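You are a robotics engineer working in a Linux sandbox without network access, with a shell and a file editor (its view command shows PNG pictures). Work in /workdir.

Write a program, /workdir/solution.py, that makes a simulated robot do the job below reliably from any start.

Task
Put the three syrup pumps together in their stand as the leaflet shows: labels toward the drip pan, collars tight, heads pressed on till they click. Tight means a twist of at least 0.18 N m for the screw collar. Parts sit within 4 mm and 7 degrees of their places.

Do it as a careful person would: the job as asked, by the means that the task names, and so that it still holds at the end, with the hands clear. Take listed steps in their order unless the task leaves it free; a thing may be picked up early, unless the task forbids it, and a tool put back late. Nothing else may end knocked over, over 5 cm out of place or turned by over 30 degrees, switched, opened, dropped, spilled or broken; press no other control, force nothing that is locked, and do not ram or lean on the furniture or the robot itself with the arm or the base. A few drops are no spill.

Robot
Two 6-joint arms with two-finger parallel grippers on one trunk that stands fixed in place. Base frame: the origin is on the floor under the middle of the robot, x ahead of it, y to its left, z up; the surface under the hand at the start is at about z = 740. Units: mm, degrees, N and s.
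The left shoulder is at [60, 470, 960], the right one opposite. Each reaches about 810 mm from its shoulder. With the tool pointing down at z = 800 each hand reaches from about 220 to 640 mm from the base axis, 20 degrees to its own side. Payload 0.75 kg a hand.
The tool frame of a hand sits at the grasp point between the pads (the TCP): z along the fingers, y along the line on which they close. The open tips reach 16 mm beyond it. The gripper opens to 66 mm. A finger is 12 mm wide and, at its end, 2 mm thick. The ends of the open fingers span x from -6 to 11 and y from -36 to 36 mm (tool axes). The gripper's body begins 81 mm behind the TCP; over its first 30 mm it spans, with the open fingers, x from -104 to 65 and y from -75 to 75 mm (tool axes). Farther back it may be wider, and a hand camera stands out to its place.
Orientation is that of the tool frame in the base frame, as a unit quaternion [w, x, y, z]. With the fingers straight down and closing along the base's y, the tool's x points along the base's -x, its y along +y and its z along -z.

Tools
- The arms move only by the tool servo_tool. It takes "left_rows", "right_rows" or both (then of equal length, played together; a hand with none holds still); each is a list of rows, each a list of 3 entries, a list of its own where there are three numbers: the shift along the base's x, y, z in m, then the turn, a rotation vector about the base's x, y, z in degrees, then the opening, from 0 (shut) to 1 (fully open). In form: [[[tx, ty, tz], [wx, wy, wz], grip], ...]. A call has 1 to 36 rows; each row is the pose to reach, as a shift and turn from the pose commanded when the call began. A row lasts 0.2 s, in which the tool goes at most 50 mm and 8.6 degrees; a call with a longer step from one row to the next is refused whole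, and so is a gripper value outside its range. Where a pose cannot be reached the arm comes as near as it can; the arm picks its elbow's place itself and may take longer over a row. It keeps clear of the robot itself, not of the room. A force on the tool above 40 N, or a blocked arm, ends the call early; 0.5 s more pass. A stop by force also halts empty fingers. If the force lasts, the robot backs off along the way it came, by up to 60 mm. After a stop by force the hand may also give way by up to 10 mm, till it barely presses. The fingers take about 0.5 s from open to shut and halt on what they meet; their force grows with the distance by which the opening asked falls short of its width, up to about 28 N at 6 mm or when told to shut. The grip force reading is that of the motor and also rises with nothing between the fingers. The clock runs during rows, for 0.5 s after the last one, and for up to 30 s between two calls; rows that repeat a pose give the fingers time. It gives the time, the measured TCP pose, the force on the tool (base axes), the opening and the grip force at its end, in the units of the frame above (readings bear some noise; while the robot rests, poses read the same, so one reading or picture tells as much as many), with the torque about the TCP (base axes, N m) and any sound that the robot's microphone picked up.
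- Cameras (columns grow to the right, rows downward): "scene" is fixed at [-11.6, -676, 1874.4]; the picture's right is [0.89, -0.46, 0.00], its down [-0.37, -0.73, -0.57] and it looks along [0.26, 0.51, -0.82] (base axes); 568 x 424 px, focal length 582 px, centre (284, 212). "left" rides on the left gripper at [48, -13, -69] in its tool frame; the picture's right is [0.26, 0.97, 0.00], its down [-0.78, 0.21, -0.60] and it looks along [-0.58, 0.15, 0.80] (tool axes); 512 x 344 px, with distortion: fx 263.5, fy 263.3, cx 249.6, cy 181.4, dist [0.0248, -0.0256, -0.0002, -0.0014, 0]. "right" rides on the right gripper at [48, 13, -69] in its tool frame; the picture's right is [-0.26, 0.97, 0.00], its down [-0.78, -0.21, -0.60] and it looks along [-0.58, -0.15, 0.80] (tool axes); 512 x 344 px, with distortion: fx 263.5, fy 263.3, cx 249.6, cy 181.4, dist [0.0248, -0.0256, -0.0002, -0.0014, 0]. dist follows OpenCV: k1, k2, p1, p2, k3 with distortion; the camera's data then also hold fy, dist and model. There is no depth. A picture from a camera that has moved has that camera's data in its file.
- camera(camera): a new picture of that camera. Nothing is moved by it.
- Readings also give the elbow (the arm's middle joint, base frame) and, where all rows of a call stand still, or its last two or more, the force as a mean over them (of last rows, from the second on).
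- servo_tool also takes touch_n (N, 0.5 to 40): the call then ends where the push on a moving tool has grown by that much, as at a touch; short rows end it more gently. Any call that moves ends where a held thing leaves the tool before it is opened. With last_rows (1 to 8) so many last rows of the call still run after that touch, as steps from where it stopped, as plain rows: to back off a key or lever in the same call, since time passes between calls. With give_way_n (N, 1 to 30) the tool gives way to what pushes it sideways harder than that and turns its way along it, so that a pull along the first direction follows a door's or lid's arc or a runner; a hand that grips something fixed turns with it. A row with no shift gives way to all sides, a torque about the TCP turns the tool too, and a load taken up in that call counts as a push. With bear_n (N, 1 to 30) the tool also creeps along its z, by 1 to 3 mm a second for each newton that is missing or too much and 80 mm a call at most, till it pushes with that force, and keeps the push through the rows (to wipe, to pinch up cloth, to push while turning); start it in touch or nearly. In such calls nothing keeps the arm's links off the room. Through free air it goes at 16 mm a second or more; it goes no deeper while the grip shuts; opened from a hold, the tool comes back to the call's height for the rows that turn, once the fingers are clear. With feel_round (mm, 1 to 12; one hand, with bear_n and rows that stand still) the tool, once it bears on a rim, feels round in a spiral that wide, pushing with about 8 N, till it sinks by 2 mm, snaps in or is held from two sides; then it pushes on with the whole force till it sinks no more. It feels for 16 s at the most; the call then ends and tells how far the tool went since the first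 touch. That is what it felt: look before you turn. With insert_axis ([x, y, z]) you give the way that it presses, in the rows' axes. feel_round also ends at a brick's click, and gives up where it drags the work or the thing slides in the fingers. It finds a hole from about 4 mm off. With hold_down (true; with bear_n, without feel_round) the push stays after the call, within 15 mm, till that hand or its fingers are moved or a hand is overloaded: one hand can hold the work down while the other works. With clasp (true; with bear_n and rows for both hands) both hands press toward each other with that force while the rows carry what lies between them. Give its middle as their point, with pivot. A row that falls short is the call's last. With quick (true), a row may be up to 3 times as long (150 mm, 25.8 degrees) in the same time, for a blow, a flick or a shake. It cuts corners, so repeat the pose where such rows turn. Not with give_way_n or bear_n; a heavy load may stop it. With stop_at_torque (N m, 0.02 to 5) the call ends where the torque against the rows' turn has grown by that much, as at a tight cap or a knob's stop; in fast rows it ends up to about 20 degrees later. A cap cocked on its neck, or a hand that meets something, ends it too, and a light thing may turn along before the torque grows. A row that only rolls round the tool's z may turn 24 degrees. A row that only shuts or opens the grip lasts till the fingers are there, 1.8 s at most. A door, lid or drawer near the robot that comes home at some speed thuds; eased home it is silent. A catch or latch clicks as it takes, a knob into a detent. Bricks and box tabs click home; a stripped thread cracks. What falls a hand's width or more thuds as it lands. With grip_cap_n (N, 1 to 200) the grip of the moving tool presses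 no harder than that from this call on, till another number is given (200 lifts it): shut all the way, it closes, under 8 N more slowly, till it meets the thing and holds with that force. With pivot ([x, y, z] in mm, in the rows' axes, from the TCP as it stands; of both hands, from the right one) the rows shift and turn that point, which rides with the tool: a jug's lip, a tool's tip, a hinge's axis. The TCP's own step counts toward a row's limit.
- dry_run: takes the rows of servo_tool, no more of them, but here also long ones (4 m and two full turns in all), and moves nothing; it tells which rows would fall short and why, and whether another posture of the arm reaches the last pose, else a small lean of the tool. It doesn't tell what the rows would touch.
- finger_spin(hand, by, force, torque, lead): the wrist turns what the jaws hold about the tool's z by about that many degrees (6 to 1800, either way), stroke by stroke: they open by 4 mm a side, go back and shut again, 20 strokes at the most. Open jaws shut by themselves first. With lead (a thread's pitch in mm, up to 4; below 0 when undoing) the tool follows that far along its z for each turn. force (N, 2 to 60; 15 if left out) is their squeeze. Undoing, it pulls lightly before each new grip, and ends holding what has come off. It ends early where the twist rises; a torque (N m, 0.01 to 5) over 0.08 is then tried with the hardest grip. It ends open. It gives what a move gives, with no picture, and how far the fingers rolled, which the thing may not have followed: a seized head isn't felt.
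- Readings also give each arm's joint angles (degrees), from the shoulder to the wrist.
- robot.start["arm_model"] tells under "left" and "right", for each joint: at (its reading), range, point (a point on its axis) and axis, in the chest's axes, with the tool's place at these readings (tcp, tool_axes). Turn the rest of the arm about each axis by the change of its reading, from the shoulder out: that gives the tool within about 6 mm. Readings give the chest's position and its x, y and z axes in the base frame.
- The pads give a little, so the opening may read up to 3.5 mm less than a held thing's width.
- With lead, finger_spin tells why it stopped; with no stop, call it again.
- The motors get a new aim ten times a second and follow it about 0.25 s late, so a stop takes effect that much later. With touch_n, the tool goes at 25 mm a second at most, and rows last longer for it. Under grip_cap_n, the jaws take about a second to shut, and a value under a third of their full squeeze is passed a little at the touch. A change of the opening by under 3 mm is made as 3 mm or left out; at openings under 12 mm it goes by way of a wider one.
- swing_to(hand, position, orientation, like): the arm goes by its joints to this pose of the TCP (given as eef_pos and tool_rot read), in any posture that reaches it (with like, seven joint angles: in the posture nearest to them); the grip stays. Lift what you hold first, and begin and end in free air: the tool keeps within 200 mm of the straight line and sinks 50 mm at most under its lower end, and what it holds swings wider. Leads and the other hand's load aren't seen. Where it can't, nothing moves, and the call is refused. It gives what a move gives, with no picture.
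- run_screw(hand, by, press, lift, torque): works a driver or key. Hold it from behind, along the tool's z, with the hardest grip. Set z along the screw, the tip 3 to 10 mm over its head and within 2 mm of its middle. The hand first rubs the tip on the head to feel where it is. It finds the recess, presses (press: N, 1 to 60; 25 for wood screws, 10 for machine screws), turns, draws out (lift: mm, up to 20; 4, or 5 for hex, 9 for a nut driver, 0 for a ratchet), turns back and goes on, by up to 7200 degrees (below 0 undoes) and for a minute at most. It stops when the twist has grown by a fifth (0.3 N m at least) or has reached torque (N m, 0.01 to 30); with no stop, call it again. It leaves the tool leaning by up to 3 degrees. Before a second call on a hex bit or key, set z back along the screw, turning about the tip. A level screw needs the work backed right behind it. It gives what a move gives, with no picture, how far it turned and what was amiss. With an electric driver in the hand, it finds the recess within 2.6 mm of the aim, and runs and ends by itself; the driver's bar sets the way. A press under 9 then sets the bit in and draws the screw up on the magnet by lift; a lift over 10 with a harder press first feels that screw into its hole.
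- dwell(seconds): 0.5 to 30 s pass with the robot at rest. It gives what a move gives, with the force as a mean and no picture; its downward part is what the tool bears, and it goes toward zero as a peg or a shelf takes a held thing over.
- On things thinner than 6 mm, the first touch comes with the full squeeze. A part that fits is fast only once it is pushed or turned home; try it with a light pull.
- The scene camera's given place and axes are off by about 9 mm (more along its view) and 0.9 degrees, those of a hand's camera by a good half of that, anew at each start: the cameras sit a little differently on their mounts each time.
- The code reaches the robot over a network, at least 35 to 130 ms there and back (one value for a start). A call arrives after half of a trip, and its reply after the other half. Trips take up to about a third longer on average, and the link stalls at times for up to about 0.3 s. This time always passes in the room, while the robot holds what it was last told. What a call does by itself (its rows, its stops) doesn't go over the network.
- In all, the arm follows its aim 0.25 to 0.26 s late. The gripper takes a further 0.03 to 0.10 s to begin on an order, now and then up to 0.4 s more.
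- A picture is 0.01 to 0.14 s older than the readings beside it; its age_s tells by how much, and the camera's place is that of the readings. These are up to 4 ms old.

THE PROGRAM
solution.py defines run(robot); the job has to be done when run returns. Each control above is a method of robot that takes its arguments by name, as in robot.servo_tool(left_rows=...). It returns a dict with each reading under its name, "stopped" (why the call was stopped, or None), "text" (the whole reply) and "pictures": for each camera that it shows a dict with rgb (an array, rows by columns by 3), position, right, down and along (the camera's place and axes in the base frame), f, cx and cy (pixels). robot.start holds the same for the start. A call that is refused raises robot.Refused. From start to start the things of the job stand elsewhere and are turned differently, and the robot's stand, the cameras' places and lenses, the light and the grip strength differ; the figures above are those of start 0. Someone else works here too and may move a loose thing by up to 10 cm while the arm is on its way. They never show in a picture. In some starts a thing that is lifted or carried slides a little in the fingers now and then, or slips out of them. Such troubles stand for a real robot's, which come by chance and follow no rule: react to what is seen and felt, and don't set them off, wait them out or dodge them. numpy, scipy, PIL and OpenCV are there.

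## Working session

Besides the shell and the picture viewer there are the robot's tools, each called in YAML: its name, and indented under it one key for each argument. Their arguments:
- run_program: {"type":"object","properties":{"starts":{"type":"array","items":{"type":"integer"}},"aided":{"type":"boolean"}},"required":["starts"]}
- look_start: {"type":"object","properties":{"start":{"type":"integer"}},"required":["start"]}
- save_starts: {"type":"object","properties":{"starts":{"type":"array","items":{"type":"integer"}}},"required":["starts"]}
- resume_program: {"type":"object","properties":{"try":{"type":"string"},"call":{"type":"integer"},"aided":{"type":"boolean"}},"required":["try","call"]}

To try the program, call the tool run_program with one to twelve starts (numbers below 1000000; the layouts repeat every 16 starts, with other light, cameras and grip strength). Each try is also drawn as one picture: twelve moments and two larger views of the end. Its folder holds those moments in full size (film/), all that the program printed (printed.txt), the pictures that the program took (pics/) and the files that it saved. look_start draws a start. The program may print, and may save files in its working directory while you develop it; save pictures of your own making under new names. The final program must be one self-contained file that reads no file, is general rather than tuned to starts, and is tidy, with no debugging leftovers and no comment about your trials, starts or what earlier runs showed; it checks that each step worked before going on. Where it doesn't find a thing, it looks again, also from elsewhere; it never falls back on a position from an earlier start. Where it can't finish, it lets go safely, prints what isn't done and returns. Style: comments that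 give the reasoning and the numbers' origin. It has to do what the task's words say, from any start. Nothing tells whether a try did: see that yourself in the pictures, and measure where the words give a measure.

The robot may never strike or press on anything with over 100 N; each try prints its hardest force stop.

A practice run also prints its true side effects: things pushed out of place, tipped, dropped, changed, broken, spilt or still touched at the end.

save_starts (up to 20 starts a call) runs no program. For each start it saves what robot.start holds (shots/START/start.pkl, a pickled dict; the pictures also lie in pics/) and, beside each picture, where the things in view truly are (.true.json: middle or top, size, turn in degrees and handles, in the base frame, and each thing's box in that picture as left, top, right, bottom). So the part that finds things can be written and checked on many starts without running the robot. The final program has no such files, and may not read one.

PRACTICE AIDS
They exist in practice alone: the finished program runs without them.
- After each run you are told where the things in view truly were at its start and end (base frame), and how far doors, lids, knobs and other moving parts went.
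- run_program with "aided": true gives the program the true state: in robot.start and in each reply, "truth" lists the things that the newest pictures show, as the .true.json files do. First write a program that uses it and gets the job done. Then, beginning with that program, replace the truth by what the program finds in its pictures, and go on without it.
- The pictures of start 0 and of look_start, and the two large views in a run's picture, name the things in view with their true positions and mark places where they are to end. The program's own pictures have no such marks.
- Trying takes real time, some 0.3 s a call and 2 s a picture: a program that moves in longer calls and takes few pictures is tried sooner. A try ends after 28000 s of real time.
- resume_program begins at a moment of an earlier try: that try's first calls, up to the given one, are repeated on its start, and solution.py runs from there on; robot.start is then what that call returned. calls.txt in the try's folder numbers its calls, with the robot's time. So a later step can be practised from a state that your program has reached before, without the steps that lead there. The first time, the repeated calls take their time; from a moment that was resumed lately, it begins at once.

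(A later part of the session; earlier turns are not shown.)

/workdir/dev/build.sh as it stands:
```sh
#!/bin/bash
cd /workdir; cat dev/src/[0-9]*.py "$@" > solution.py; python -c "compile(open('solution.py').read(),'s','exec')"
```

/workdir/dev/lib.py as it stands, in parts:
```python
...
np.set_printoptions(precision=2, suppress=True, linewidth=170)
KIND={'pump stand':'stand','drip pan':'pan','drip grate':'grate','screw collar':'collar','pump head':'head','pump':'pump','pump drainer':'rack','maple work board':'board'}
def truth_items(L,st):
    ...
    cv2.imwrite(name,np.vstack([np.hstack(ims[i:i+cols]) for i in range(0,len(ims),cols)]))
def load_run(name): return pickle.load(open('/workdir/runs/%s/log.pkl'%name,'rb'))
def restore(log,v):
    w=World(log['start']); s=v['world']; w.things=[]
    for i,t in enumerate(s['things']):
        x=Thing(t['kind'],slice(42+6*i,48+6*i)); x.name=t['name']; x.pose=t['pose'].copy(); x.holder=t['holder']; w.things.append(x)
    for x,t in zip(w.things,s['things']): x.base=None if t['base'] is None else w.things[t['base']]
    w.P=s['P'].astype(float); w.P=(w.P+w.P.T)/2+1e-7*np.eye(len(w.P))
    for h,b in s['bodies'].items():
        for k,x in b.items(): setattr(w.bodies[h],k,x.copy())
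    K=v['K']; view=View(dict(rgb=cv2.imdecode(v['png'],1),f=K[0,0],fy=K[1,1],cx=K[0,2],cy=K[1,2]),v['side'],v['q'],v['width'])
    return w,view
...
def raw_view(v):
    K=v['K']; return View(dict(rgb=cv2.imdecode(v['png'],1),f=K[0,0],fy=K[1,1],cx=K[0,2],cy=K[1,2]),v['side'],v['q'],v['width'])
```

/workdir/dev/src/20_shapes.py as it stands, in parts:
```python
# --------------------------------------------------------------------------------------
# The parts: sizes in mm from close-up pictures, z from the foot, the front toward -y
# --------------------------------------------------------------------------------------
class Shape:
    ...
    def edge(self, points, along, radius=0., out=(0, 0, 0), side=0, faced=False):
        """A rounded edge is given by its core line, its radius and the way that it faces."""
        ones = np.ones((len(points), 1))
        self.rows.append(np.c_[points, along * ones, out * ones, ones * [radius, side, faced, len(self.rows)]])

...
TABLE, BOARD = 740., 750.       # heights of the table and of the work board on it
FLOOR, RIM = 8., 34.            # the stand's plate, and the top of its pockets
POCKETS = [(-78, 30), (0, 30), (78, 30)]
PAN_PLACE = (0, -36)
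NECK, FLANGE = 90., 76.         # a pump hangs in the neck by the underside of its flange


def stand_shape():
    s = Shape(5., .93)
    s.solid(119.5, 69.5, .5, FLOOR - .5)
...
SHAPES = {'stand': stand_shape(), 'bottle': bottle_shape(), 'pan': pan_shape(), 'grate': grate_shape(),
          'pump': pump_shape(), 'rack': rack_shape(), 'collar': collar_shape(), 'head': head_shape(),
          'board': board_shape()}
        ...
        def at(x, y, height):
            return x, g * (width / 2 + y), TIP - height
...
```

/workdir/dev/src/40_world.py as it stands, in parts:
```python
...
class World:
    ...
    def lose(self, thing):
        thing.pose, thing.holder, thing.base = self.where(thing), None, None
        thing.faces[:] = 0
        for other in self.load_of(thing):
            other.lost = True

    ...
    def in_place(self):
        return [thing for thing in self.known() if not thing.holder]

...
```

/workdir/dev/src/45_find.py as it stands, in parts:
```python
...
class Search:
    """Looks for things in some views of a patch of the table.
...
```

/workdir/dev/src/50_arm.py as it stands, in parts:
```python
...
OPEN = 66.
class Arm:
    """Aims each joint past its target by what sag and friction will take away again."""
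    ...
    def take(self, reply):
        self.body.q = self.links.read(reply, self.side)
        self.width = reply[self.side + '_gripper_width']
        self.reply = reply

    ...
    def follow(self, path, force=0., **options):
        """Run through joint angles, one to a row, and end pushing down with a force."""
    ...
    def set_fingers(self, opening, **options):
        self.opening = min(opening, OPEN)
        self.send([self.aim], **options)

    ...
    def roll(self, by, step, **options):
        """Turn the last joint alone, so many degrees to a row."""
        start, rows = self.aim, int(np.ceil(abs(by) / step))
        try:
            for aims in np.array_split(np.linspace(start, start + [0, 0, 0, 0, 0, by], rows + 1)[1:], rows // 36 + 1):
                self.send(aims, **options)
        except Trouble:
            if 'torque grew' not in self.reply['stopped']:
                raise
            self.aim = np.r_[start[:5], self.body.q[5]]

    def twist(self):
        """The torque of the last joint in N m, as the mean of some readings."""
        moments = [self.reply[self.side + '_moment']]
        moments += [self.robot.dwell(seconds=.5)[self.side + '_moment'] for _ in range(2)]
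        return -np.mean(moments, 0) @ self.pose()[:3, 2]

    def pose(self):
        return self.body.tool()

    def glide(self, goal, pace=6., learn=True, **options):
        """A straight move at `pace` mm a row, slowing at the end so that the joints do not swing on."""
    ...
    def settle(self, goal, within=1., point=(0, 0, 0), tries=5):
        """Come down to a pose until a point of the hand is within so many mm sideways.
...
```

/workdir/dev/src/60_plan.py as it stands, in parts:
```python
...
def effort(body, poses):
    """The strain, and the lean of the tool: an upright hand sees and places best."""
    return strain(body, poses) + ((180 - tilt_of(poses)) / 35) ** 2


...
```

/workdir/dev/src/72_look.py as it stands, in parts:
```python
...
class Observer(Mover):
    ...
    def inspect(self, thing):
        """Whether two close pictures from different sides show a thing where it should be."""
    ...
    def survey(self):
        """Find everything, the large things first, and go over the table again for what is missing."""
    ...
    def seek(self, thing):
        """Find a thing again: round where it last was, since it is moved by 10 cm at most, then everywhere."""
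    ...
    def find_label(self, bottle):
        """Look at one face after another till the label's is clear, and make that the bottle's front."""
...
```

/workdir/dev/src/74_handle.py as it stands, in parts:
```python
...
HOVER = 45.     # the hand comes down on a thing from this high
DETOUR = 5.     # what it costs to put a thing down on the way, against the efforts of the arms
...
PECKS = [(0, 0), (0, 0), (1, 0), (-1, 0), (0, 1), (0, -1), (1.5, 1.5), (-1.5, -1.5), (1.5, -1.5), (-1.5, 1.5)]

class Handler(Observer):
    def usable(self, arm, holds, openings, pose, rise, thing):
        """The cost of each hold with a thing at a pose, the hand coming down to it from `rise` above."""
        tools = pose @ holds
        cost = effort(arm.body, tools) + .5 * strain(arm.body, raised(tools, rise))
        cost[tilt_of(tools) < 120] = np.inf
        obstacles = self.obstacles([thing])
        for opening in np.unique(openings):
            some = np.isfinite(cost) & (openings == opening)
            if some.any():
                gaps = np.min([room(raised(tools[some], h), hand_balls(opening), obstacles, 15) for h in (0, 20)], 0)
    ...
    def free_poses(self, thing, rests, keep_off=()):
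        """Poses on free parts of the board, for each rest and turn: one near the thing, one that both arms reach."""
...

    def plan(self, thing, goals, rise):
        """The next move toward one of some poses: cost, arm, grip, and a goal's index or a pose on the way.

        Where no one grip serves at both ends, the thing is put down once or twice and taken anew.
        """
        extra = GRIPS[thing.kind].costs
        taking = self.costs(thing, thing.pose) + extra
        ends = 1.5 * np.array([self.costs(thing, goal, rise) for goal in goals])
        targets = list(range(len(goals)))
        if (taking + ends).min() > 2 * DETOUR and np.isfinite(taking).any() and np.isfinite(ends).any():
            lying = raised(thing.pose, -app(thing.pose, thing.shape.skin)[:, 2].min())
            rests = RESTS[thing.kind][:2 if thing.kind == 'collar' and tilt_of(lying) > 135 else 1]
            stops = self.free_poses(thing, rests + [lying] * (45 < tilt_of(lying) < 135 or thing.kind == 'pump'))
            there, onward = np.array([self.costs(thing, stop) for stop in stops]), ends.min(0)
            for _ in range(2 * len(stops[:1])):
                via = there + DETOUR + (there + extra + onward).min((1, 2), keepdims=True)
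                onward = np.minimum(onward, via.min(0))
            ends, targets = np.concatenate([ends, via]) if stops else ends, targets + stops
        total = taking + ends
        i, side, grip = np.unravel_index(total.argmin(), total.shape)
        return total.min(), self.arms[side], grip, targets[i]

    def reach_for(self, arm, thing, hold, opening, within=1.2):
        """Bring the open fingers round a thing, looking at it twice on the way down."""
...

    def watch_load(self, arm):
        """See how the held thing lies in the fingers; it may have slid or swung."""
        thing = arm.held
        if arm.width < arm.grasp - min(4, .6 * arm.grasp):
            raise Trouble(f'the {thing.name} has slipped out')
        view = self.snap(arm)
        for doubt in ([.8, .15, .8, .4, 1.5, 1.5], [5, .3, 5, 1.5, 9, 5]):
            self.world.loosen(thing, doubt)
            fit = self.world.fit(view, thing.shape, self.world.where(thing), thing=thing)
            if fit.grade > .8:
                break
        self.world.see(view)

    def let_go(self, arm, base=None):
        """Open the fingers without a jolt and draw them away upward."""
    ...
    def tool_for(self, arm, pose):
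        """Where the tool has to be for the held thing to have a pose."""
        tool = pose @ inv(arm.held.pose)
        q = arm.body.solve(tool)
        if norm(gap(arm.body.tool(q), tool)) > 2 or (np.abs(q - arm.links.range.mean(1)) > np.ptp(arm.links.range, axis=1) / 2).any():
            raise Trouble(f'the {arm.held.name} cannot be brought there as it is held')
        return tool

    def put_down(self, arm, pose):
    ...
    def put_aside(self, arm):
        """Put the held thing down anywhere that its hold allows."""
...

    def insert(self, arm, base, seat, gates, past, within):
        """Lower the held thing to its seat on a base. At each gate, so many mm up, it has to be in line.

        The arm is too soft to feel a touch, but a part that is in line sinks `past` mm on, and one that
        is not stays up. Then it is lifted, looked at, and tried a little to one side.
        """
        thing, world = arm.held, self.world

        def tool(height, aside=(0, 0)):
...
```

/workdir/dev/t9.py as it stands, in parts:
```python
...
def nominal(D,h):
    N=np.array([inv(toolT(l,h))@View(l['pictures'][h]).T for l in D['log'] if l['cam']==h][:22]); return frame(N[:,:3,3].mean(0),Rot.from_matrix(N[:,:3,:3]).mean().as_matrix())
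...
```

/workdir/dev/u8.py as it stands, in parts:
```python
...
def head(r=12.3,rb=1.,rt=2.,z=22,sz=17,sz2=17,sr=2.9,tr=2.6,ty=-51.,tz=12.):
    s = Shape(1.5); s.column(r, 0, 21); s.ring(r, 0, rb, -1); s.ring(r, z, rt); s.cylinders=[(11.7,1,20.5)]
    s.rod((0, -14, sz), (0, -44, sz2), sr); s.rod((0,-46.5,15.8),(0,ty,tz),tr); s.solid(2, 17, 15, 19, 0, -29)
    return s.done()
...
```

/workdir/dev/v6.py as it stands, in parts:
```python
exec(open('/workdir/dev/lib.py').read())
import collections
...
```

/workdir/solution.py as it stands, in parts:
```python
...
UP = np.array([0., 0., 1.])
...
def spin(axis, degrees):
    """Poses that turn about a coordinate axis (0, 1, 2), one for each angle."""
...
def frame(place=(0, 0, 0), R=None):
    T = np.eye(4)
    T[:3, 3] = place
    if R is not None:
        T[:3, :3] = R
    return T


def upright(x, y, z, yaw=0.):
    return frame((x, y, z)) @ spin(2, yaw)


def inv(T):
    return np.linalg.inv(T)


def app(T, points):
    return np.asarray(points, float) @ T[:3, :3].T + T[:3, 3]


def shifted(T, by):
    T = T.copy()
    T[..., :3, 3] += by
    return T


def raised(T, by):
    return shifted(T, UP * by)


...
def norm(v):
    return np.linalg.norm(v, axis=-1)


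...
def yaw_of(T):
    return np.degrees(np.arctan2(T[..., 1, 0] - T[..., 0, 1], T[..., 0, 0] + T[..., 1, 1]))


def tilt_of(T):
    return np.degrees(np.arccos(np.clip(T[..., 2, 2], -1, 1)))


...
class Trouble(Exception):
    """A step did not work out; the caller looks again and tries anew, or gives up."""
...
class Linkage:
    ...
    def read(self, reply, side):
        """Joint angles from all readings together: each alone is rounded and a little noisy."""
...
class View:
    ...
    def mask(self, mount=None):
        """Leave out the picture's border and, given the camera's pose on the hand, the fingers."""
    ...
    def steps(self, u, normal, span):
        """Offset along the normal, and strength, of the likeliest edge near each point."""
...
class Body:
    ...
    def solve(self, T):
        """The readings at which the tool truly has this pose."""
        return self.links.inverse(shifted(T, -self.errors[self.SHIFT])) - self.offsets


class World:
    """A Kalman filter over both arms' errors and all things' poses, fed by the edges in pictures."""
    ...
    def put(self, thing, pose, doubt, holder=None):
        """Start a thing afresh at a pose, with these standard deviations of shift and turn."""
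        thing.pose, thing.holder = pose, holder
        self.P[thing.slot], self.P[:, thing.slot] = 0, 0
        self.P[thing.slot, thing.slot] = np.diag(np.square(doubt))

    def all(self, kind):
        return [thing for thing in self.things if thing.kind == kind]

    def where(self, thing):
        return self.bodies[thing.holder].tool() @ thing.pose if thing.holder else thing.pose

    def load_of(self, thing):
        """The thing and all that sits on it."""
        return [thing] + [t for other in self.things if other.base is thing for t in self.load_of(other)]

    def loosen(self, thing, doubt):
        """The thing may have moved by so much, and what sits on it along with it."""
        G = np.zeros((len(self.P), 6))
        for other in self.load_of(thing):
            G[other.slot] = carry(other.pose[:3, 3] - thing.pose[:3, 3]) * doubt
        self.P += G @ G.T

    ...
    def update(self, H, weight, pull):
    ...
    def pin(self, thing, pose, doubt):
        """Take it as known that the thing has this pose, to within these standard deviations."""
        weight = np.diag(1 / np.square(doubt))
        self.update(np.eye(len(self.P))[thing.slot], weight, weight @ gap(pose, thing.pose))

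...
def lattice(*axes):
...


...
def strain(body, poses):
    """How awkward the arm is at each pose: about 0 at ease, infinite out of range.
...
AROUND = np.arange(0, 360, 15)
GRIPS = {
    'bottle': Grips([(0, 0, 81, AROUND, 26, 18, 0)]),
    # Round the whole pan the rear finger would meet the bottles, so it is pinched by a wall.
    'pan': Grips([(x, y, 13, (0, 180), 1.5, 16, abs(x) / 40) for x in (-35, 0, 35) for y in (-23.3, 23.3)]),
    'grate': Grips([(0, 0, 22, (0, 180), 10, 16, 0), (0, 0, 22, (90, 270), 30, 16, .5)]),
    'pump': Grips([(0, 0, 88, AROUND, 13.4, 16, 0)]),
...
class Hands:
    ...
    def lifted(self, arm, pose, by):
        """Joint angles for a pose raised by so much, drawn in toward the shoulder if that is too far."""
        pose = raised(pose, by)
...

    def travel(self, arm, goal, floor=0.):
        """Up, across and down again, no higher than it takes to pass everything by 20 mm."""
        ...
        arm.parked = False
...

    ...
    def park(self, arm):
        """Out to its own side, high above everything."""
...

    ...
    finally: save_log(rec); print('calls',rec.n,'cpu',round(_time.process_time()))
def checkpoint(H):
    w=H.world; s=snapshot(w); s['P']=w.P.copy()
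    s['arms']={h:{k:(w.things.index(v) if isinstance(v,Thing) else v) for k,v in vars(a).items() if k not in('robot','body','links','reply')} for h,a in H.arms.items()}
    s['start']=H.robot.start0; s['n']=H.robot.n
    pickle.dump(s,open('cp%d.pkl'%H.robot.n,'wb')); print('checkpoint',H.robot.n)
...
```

```bash
cd /workdir/dev; python - <<'EOF'
p='/workdir/dev/src/74_handle.py'; s=open(p).read()
s=s[:s.index('    def insert(self')]+'''    def insert(self, arm, base, seat):
        """Lower the held thing through its gates to a seat on a base.

        The arm is too soft to feel a touch, but a part that is in line sinks past a gate, and one that
        is not stays on top. That one is lifted, looked at, and tried a little to one side.
        """
        thing, world = arm.held, self.world
        clear, within, gates = FITTINGS[thing.kind]

        def tool(height, aside=(0, 0)):
            return self.tool_for(arm, base.pose @ seat @ frame((*aside, height)))

        self.travel(arm, tool(clear + 20))
        world.loosen(self.stand, [.7, .7, 0, 0, 0, .3])
        self.watch_load(arm)
        if self.stand.misses:
            raise Trouble('the stand is not where it was')
        for gate, passed, aim in gates:
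            for i, aside in enumerate(PECKS):
                if i or gate == gates[0][0]:
                    if i % 2 == 0:
                        arm.glide(tool(gate + 8))
                        self.watch_load(arm)
                    arm.settle(tool(gate + 3, aside), within, app(thing.pose, UP * (gates[0][0] - gate)))
                arm.glide(tool(aim, aside), 4., learn=False)
                if self.height(thing, base, seat) < passed:
                    break
            else:
                raise Trouble(f'the {thing.name} does not go in')
        if aim > 2:
            arm.glide(tool(5), 4., learn=False)
            arm.glide(tool(-3), 2., learn=False)

    def height(self, thing, base, seat):
        return (inv(base.pose @ seat) @ self.world.where(thing))[2, 3]
'''
s=s.replace('''

class Handler(Observer):''','''# Heights are in mm above the seat. For each part: the height at which it is clear of its base; how
# closely it is lined up; and its gates, each as its height, a height safely past it, and the one aimed at.
FITTINGS = {
    'bottle': (26, .9, [(26, 22.5, 19)]),               # the pocket's rim
    'pan': (5, .9, [(5, 2.8, -3)]),                     # the frame on the stand
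    'grate': (19, 1.2, [(19, 15.5, 12)]),               # the pan's rim
    'pump': (76, 1.2, [(76, 70, 64), (13, 8, 3)]),      # its tube, then its body enter the neck
    'collar': (39, .9, [(8, 3.2, -3)]),                 # over the stem, then onto the neck
    'head': (10.4, .7, [(10.4, 7.6, 1.5)]),             # onto the stem, down to the catch at 5
}


class Handler(Observer):''')
s=s.replace('''    def plan(self, thing, goals, rise):''','''    def lift_for(self, thing):
        return max(HOVER, FITTINGS[thing.kind][0] + 10) if thing.base else HOVER

    def plan(self, thing, goals, rise):''').replace("taking = self.costs(thing, thing.pose) + extra","taking = self.costs(thing, thing.pose, self.lift_for(thing)) + extra")
s=s.replace('''    def watch_load(self, arm):''','''    def pick_up(self, arm, thing, grip):
        lift = self.lift_for(thing) - 15 * (not thing.base)
        self.take(arm, thing, grip)
        arm.glide(raised(arm.pose(), lift), 8)
        self.watch_load(arm)

    def watch_load(self, arm):''')
open(p,'w').write(s)
p='/workdir/dev/src/50_arm.py'; s=open(p).read()
s=s.replace("rows + 1)[1:], rows // 36 + 1):","rows + 1)[1:],\n                                       int(max(rows / 36.1, abs(by) / 160)) + 1):")
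open(p,'w').write(s)
EOF
cat > src/76_stand.py <<'EOF'


# --------------------------------------------------------------------------------------
# Bringing the stand within reach
# --------------------------------------------------------------------------------------
def plate_gaps(poses, points):
    """Seen from above, the least distance from the stand's plate at each pose to some points."""
    local = np.einsum('nbi,nij->nbj', points[None] - poses[:, None, :3, 3], poses[:, :3, :3])
    over = np.abs(local[..., :2]) - SHAPES['stand'].high[:2]
    return (norm(np.maximum(over, 0)) + np.minimum(over.max(-1), 0)).min(1)


def slid(pose, moves):
    """The pose shifted by x and y and turned about its own z, for each of some moves (x, y, turn)."""
    return shifted(pose @ spin(2, moves[:, 2]), moves * [1, 1, 0])


class StandMover(Handler):
    """A collar can only be turned by an upright hand, which reaches some 560 mm from its shoulder.

    The stand is loose, so it is slid over the board till every pocket is that near to one of the arms.
    """

    def best_slide(self):
        """The cheapest move of the stand, which may be none, and the things that are in its way."""
        stand = self.stand
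        moves = lattice(np.arange(-180, 181, 15), np.arange(-240, 241, 15), np.arange(-90, 91, 15)).astype(float)
        poses = slid(stand.pose, moves)
        cost = (norm(moves[:, :2]) + 2 * np.abs(moves[:, 2])) / 120 + 1.5 * moves.any(1)
        # It has to stand firm, with its middle well on the board and the bottles' weight hardly past the edge.
        corners = np.c_[lattice([-120, 120], [-70, 70], [0]), np.ones(4)]
        pockets = np.c_[POCKETS, np.zeros(3), np.ones(3)]
        on_board = inv(self.board.pose) @ poses
        cost += np.maximum(np.abs(on_board[:, 0] @ corners.T).max(1) - 150, 0) / 40
        cost[moves.any(1) & ((np.abs(on_board[:, 0, 3]) > 105) | (np.abs(on_board[:, 0] @ pockets.T).max(1) > 160))] = np.inf
        reach = np.array([norm(np.swapaxes(poses[:, :2] @ pockets.T, 1, 2) - arm.links.shoulder[:2]) for arm in self.arms])
        cost += np.where(reach.min(0) < 566, (np.maximum(reach.min(0) - 525, 0) / 25) ** 2, np.inf).sum(1)
        # Bottles come from one side and the small parts from the other, so a leaning hand of either is to reach.
        cost += .5 * np.minimum((np.maximum(reach - 600, 0) / 50) ** 2, DETOUR).sum((0, 2))
        some = np.argsort(cost)[:700]
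        moves, poses, cost = moves[some], poses[some], cost[some]
        # Pan and heads are held one way only, so it matters which way the hand has to lean.
        for kind, places in (('pan', [(*PAN_PLACE, FLOOR)]), ('head', [(x, y, FLOOR + HEAD_ON) for x, y in POCKETS])):
            holds, lying = GRIPS[kind].holds, np.mean([thing.middle for thing in self.world.all(kind)], 0)
            holds = holds[tilt_of(holds) > 130]
            nearest = min(self.arms, key=lambda arm: norm(arm.links.shoulder - lying))
            for place in places:
                cost += .6 * np.min([effort(arm.body, (poses @ frame(place))[:, None] @ holds).min(1) +
                                     DETOUR * (arm is not nearest) for arm in self.arms], 0)
        in_way = {}
        for thing in self.world.in_place():
            if thing.kind not in ('stand', 'board') and not thing.base:
                points = app(thing.pose, thing.shape.skin[::len(thing.shape.skin) // 50 + 1])
                gaps = np.array([plate_gaps(slid(stand.pose, moves * share), points) for share in (0, .2, .4, .6, .8, 1)])
                in_way[thing] = gaps.min(0) < np.minimum(12, gaps[0] - 1)
                crowding = np.clip(1 - gaps[-1] / (70 if thing.kind == 'rack' else 35), 0, 1)
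                cost += np.where(in_way[thing], np.inf if thing.kind == 'rack' else 3, 1.5 * crowding)
        best = cost.argmin()
        return moves[best] * np.isfinite(cost[best]), [thing for thing in in_way if in_way[thing][best]]

    def clear_away(self, thing, move):
        keep_off = [(self.stand.shape, pose) for pose in slid(self.stand.pose, np.outer(np.linspace(0, 1, 6), move))]
        places = self.free_poses(thing, RESTS[thing.kind][:1], keep_off)
        cost, arm, grip, target = self.plan(thing, places, HOVER) if places else [np.inf] * 4
        if not np.isfinite(cost):
            raise Trouble(f'the {thing.name} cannot be cleared away')
        self.pick_up(arm, thing, grip)
        self.put_down(arm, places[target] if np.ndim(target) == 0 else target)

    def slide(self, move):
        """Pinch a pocket's wall and slide the stand as much of the way as that hold allows."""
        stand, grips, shares = self.stand, GRIPS['stand'], np.linspace(0, 1, 9)
        way = slid(stand.pose, np.outer(shares, move))
        costs = np.array([self.costs(stand, pose) for pose in way])
        rolls = np.stack([arm.body.solve(way[:, None] @ grips.holds)[..., 5] for arm in self.arms], 1)
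        costs[1:][np.abs(np.diff(rolls, axis=0)) > 90] = np.inf
        costs = (np.maximum.accumulate(costs) + grips.costs + 8 * (1 - shares[:, None, None]))[1:]
        if not np.isfinite(costs).any():
            raise Trouble('the stand is out of reach')
        last, side, grip = np.unravel_index(costs.argmin(), costs.shape)
        arm, move, start = self.arms[side], move * shares[last + 1], stand.pose
        self.take(arm, stand, grip)
        try:
            rows = int(max(norm(move[:2]) / 5, abs(move[2]) / 2)) + 2
            way = slid(start, np.outer(np.r_[0, np.linspace(0, 1, rows), 1], move))
            # The stand weighs about 13 N. Bearing half of that keeps within the payload and halves the friction.
            arm.follow(arm.body.solve(way @ inv(stand.pose)), force=-6.5)
        finally:
            self.let_go(arm)
            self.world.put(stand, upright(*stand.pose[:2, 3], BOARD, yaw_of(stand.pose)), [6, 6, .2, .05, .05, 6])
        if not self.inspect(stand):
            self.seek(stand)
EOF
cat > src/80_job.py <<'EOF'


# --------------------------------------------------------------------------------------
# The job
# --------------------------------------------------------------------------------------
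# The task asks for 0.18 N m; the rest is for the reading's noise. The pads slip from about 0.35 on.
TIGHT = .25


class Job(StandMover):
    def __init__(self, robot):
        super().__init__(robot)
        self.undone = []

    def persist(self, step, things, tries=8):
        """Repeat a step till it says that it is done; after a mishap, find out first where things are."""
        for _ in range(tries):
            try:
                self.regain(things)
                if step():
                    return
            except Trouble as trouble:
                print('trying again:', trouble)
                self.withdraw()
                for thing in things + [self.stand]:
                    thing.misses += 2 * (not thing.holder and (not thing.base or thing.base.kind == 'rack'))
        raise Trouble('no try worked')

    def withdraw(self):
        """Get the hands out of whatever they were doing."""
        for arm in self.arms:
            try:
                thing = arm.held
                if thing and (arm.width < arm.grasp - min(4, .6 * arm.grasp) or 'left the tool' in str(arm.reply['stopped'])):
                    self.world.lose(thing)
                    arm.held = None
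                if not arm.held:
                    arm.set_fingers(arm.width + 14)
                if not arm.parked:
                    arm.follow(np.linspace(arm.body.q, self.lifted(arm, arm.pose(), HOVER), 8)[1:])
                    arm.opening = arm.opening if arm.held else OPEN
            except Trouble as trouble:
                print('while withdrawing:', trouble)

    def regain(self, needed):
        """Look after the loose things that pictures have missed, and seek the lost ones that are needed."""
        for thing in self.world.things:
            loose = thing.kind != 'board' and not thing.holder and (not thing.base or thing in needed)
            if loose and not thing.lost and thing.misses >= 2 and not self.inspect(thing):
                print(f'the {thing.name} has been moved')
                self.seek(thing)
            elif thing.lost and (thing in needed or thing is self.stand):
                self.seek(thing)

    def place_stand(self):
        move, in_way = self.best_slide()
        if not move.any():
            return True
        if in_way:
            self.clear_away(in_way[0], move)
        else:
            self.slide(move)
        return False

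    def misfit(self, thing, base, seat):
        """How far a thing is from a seat: sideways, up, tilt and turn."""
        there = inv(base.pose @ seat) @ thing.pose
        return np.array([norm(there[:2, 3]), abs(there[2, 3]), tilt_of(there), abs(yaw_of(there)) * (thing.kind not in ROUND)])

    def sits(self, thing, base, seats):
        """Whether a thing is seen on one of its seats; from then on its place is tied to its base's."""
        seat = min(seats, key=lambda seat: self.misfit(thing, base, seat)[3])
        if thing.lost or thing.holder or (self.misfit(thing, base, seat) > SITTING).any():
            return False
        thing.base = base
        if thing.kind in ROUND:
            seat = frame(seat[:3, 3])
            thing.pose = thing.pose @ spin(2, -yaw_of(inv(base.pose) @ thing.pose))
        self.world.pin(thing, seat, {'grate': (3, 3, .3, .3, .3, 2), 'head': (.4, .4, .5, .5, .5, 5)}.get(thing.kind, PLAY))
        return True

    def fit(self, things, base, seats):
        """Put one of some like things on one of its seats; gives that thing."""
        failures = []

        def step():
            thing = next((t for t in things if t.holder), None) or min(things, key=lambda t: norm(t.middle - base.middle))
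            if thing.kind == 'bottle' and not thing.holder:
                self.find_label(thing)
            if self.sits(thing, base, seats):
                return True
            if thing.kind == 'head' and thing.base is base and (self.misfit(thing, base, seats[0])[:3] < SITTING[:3]).all():
                self.turn_spout(thing, base.pose @ seats[0])
            else:
                self.bring(thing, base, seats, failures)
            return False

        self.persist(step, things, 10)
        return next(thing for thing in things if thing.base is base)

    def bring(self, thing, base, seats, failures):
        """One move toward a seat: all the way, or to a place from which the thing can be taken better."""
        goals, rise = [base.pose @ seat for seat in seats], FITTINGS[thing.kind][0] + 20
        if thing.holder:
            arm = next(arm for arm in self.arms if arm.held is thing)
            costs = [self.usable(arm, inv(thing.pose)[None], np.array([arm.width + 14]), goal, rise, thing)[0] for goal in goals]
            failures.append(thing)
            if not np.isfinite(costs).any() or len(failures) % 2 == 0:
                return self.put_aside(arm)
            target = np.argmin(costs)
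        else:
            cost, arm, grip, target = self.plan(thing, goals, rise)
            if not np.isfinite(cost):
                raise Trouble(f'the {thing.name} is out of reach')
            self.pick_up(arm, thing, grip)
            if np.ndim(target):
                return self.put_down(arm, target)
        self.insert(arm, base, seats[target])
        try:
            if thing.kind == 'head':
                self.press(arm, base, seats[target])
        finally:
            self.let_go(arm, base)
        self.world.loosen(base, [.5, .5, 0, 0, 0, .5])
        if not self.inspect(thing):
            self.seek(thing)

    def press(self, arm, pump, seat):
        """Push the head down ever harder till it clicks, which takes about 13 N."""
        q = arm.body.solve(raised(arm.pose(), -self.height(arm.held, pump, seat)))
        for force in range(8, 33, 4):
            arm.follow([q] * 3, force=[force - 4, force - 2, force])
            if 'heard' in arm.reply['text'] or self.height(arm.held, pump, seat) < .5:
                return

    def turn_spout(self, head, goal):
        """A head that has clicked on is never lifted, only turned on its stem."""
        pump = head.base
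        costs = self.costs(head, head.pose) + self.costs(head, goal) + GRIPS['head'].costs
        if not np.isfinite(costs).any():
            raise Trouble('the head is out of reach')
        side, grip = np.unravel_index(costs.argmin(), costs.shape)
        arm = self.arms[side]
        self.take(arm, head, grip)
        try:
            self.watch_load(arm)
            there = self.world.where(head)
            arm.glide(self.tool_for(arm, there @ spin(2, yaw_of(inv(there) @ goal))), 2., learn=False)
        finally:
            self.let_go(arm, pump)
        self.inspect(head)

    def tighten(self, collar, bottle):
        """Turn the collar by the last joint alone, stroke by stroke; it takes about two turns."""
        # The pads reach down to the foot of the loose collar, so they still have it when it has sunk.
        hold = inv(collar.pose) @ bottle.pose @ frame(UP * (COLLAR_LOOSE + 15)) @ spin(1, 180)
        arm = min(self.arms, key=lambda arm: norm((arm.links.shoulder - collar.middle)[:2]))
        hold = hold @ spin(2, -160 - arm.body.solve(collar.pose @ hold)[5])
        if not np.isfinite(strain(arm.body, collar.pose @ hold)):
            raise Trouble('the collar is out of reach')
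        self.reach_for(arm, collar, hold, 50, .8)
        arm.roll(9, 3)
        friction, tight = arm.twist(), False
        for _ in range(6):
            arm.set_fingers(0)
            if abs(arm.width - 36) > 4:
                raise Trouble('the fingers did not close on the collar')
            tight = self.stroke(arm, friction)
            arm.set_fingers(50)
            if tight:
                break
            arm.roll(-160 - arm.aim[5], 16)
        arm.glide(raised(arm.pose(), HOVER), 8)
        arm.opening = OPEN
        self.world.put(collar, bottle.pose @ frame(UP * (COLLAR_TIGHT + 2)), [.7, .7, 3, 1, 1, .01], base=bottle)
        self.world.loosen(bottle, [.7, .7, 0, 0, 0, 2])
        self.world.loosen(self.stand, [1, 1, 0, 0, 0, 1])
        return self.inspect(collar) and self.sits(collar, bottle, [frame(UP * COLLAR_TIGHT)]) and tight

    def stroke(self, arm, friction):
        """One stroke of the wrist: briskly while the collar runs free, then by degrees till it is tight."""
        while arm.aim[5] < 146:
            arm.roll(min(105, 148 - arm.aim[5]), 3, stop_at_torque=.12)
            if arm.reply['stopped'] or arm.twist() > friction + .07:
                twists = []
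                while len(twists) < 4 or twists[-1] > .07:
                    arm.roll(1.5, 1.5)
                    twists.append(arm.twist() - friction)
                    if twists[-1] > TIGHT or len(twists) == 14:
                        print('twist', np.round(friction, 2), np.round(twists, 2))
                        return np.mean(twists[-4:]) > .2 or twists[-1] > TIGHT
        return False

    def assemble(self):
        """The leaflet's six steps."""
        world, stand = self.world, self.stand
        self.undone = ['stand', 'bottles', 'pan and grate', 'pumps', 'collars', 'heads']
        self.survey()
        self.persist(self.place_stand, [], 12)
        self.undone.pop(0)

        bottles = [world.all(name)[0] for name in SYRUPS]
        pockets = {bottle: frame((x, y, FLOOR)) for bottle, (x, y) in zip(bottles, POCKETS)}
        # The farthest pocket first, so that the hand never has to lean over a finished one.
        bottles.sort(key=lambda bottle: (stand.pose @ pockets[bottle])[1, 3])
        for bottle in bottles:
            self.fit([bottle], stand, [pockets[bottle]])
        self.undone.pop(0)

        pan = self.fit(world.all('pan'), stand, [upright(*PAN_PLACE, FLOOR, turn) for turn in (0, 180)])
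        self.fit(world.all('grate'), pan, [upright(0, 0, 1, turn) for turn in (0, 180)])
        self.undone.pop(0)

        def spare(kind):
            return [thing for thing in world.all(kind) if thing not in world.load_of(stand)]

        bottles.reverse()
        pumps = [self.fit(spare('pump'), bottle, [upright(0, 0, NECK - FLANGE, turn) for turn in AROUND[::2]])
                 for bottle in bottles]
        self.undone.pop(0)

        for bottle in bottles:
            collar = self.fit(spare('collar'), bottle, [upright(0, 0, COLLAR_LOOSE, turn) for turn in AROUND[::2]])
            self.persist(lambda: self.tighten(collar, bottle), [], 4)
        self.undone.pop(0)

        for pump in pumps:
            self.fit(spare('head'), pump, [frame(UP * (HEAD_ON - NECK + FLANGE))])
        self.undone.pop(0)

    def finish(self):
        for arm in self.arms:
            if arm.held:
                self.put_aside(arm)
            self.park(arm)


def run(robot):
    job = Job(robot)
    try:
        job.assemble()
    except Trouble as trouble:
        print(f'gave up ({trouble}); not done:', ', '.join(job.undone))
    job.finish()
EOF
python - <<'EOF'
p='/workdir/dev/src/20_shapes.py'; s=open(p).read()
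s=s.replace('''NECK, FLANGE = 90., 76.         # a pump hangs in the neck by the underside of its flange
''','''NECK, FLANGE = 90., 76.         # a pump hangs in the neck by the underside of its flange
# Above the bottle's foot: a collar that rests on the thread, one that is tight, a head that has clicked on.
COLLAR_LOOSE, COLLAR_TIGHT, HEAD_ON = 83., 77., 112.
ROUND = ('pump', 'collar')
''')
open(p,'w').write(s)
p='/workdir/dev/src/80_job.py'; s=open(p).read()
s=s.replace('''TIGHT = .25
''','''TIGHT = .25
# A part counts as seated well inside the task's 4 mm and 7 degrees: sideways, up, tilt, turn.
SITTING = np.array([3., 2.3, 3.5, 4.])
''')
open(p,'w').write(s)
EOF
cat > src/90_dev.py <<'EOF'
import pickle, time as _time, traceback, functools
np.set_printoptions(precision=2, suppress=True, linewidth=170)
KIND={'pump stand':'stand','drip pan':'pan','drip grate':'grate','screw collar':'collar','pump head':'head','pump':'pump','pump drainer':'rack','maple work board':'board'}
class Recorder:
    def __init__(s,robot): s._r=robot; s.start=s.start0=robot.start; s.Refused=robot.Refused; s.n=0; s.truth=[robot.start.get('truth',[])]; s.calls=[]
    def __getattr__(s,name):
        f=getattr(s._r,name)
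        def call(**k):
            r=f(**k); s.n+=1
            if name=='camera': s.truth.append(r.get('truth',[]))
            else:
                s.calls.append((s.n,name,{a:b for a,b in k.items() if 'rows' not in a},{a:b for a,b in r.items() if a not in('pictures','truth')}))
                h=[l for l in r['text'].split('\n') if 'heard' in l]
                if h or (r.get('stopped') and 'torque grew' not in r['stopped']): say('  !!',h,r.get('stopped'))
            return r
        return call
LOG=[]; SENT=[]; REC=[None]; TRACE=[]; DEPTH=[0]; _print=print
def say(*a): TRACE.append('%4d '%REC[0].n+' '*DEPTH[0]+' '.join(str(x) for x in a))
def print(*a): say('>>',*a); _print(REC[0].n,*a)
def snapshot(w):
    return dict(P=w.P.astype(np.float32),wood=dict(w.wood),bodies={h:dict(errors=b.errors.copy(),q=b.q.copy(),seen_at=b.seen_at.copy(),nominal=b.nominal.copy()) for h,b in w.bodies.items()},
        things=[dict(name=t.name,pose=t.pose.copy(),holder=t.holder,lost=t.lost,misses=t.misses,faces=t.faces.copy(),base=w.things.index(t.base) if t.base else None) for t in w.things])
def load_world(w,s):
    for x,t in zip(w.things,s['things']):
        vars(x).update({k:(v.copy() if hasattr(v,'copy') else v) for k,v in t.items()}); x.base=None if t['base'] is None else w.things[t['base']]
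    w.P=s['P'].astype(float); w.P=(w.P+w.P.T)/2+1e-8*np.eye(len(w.P)); w.wood=s['wood']
    for h,b in s['bodies'].items(): vars(w.bodies[h]).update({k:v.copy() for k,v in b.items()})
_snap=Observer.snap
def snap(s,arm):
    v=_snap(s,arm); v.i=len(LOG)
    LOG.append(dict(n=s.robot.n,world=snapshot(s.world),side=v.side,q=v.q,width=v.width,K=v.K,png=cv2.imencode('.png',v.rgb)[1],truth=s.robot.truth[-1])); return v
Observer.snap=snap
_see=World.see
def see(w,view,things=None):
    if things is None and len(w.wood): LOG[view.i]['world']=snapshot(w)
    f=_see(w,view,things)
    if things is None and len(w.wood): say('  see',view.i,view.side[0],' '.join('%s%d%s:%.2f%s'%(t.name[:4],w.things.index(t),'*'*bool(t.holder),x.grade,'' if x.good else '?') for t,x in f.items() if t.kind!='board' and (x.scale.mean()>1.3 or t.holder or (not x.good and t.misses))))
    return f
World.see=see
_send=Arm.send
def send(s,aims,**k):
    try: _send(s,aims,**k)
    finally: SENT.append((s.robot.n,s.side,aims[-1].copy(),s.body.q.copy(),s.width,s.reply[s.side+'_force'],s.reply[s.side+'_moment'],s.reply['stopped']))
Arm.send=send
def show(x):
    if isinstance(x,Thing): return '%s%d'%(x.name,(x.slot.start-42)//6)
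    if isinstance(x,Arm): return x.side
    if isinstance(x,np.ndarray) and x.shape==(4,4): return '<%d %d %d y%d t%d>'%(*x[:3,3],yaw_of(x),tilt_of(x))
    if isinstance(x,(list,tuple)): return '['+' '.join(show(y) for y in x[:4])+']' if len(x)<=4 else '[%d]'%len(x)
    if isinstance(x,(float,np.floating)): return '%.2f'%x
    if callable(x): return ''
    return str(x)
def traced(cls,name,brief=False):
    f=getattr(cls,name)
    def g(s,*a,**k):
        if not brief: say(name,*[show(x) for x in a])
        DEPTH[0]+=1
        try: r=f(s,*a,**k)
        finally: DEPTH[0]-=1
        if brief: say(name,*[show(x) for x in a[:1]],'->',show(r))
        elif r is not None: say(' ->',show(r))
        return r
    setattr(cls,name,g)
for n in 'inspect seek discover find_label take let_go put_down put_aside insert slide clear_away tighten press turn_spout withdraw fit reach_for'.split(): traced(Job,n)
for n in 'plan best_slide height'.split(): traced(Job,n,True)
traced(Arm,'settle',True)
_sits=Job.sits
def sits(s,thing,base,seats):
    m=min((s.misfit(thing,base,x) for x in seats),key=lambda m:m[3]); r=_sits(s,thing,base,seats)
    if m[0]<30: say('sits',show(thing),m,r,thing.faces if thing.kind=='bottle' else '')
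    return r
Job.sits=sits
_find=Search.find
def find(s,thing,heights):
    r=_find(s,thing,heights); say('find',thing.name,*['%.2f%s'%(g,show(p)) for g,p in r[:5]]); return r
Search.find=find
_persist=Job.persist
def persist(s,*a):
    checkpoint(s); return _persist(s,*a)
Job.persist=persist
CP={}
def checkpoint(H):
    w=H.world; s=snapshot(w); s['P']=w.P.copy()
    s['arms']=[{k:(w.things.index(v) if isinstance(v,Thing) else v.copy() if hasattr(v,'copy') else v) for k,v in vars(a).items() if k not in('robot','body','links','reply')} for a in H.arms]
    CP[H.robot.n]=s; say('checkpoint')
def resume(robot,run,n):
    log=pickle.load(open('/workdir/runs/%s/log.pkl'%run,'rb')); s=log['cp'][n]
    robot.start=robot.start0=log['start']; robot.n=n; H=Job(robot); load_world(H.world,s)
    for arm,a in zip(H.arms,s['arms']): vars(arm).update(a); arm.held=None if a['held'] is None else H.world.things[a['held']]
    return H
_run=run
def dev_run(robot,job):
    rec=REC[0]=Recorder(robot)
    try: job(rec)
    except Exception: print(traceback.format_exc()[-700:])
    finally:
        pickle.dump(dict(views=LOG,sent=SENT,calls=rec.calls,start=dict(rec.start0),cp=CP),open('log.pkl','wb'))
        open('trace.txt','w').write('\n'.join(TRACE)+'\n'); _print('calls',rec.n,'pics',len(LOG),'cpu',round(_time.process_time()))
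def run(robot): dev_run(robot,_run)
EOF
python - <<'EOF'
p='/workdir/dev/lib.py'; s=open(p).read()
a=s.index('def restore'); b=s.index('SURVEY=')
d=open('/workdir/dev/src/90_dev.py').read(); lw=d[d.index('def load_world'):d.index('_snap=')]
s=s[:a]+lw+'''def restore(log,v):
    w=World(log['start']); load_world(w,v['world']); view=raw_view(v); view.mask(w.bodies[view.side].mount); return w,view
'''+s[b:]
open(p,'w').write(s)
EOF
./build.sh; python -m pyflakes ../solution.py 2>/dev/null | head
```

```text
(no output)
```

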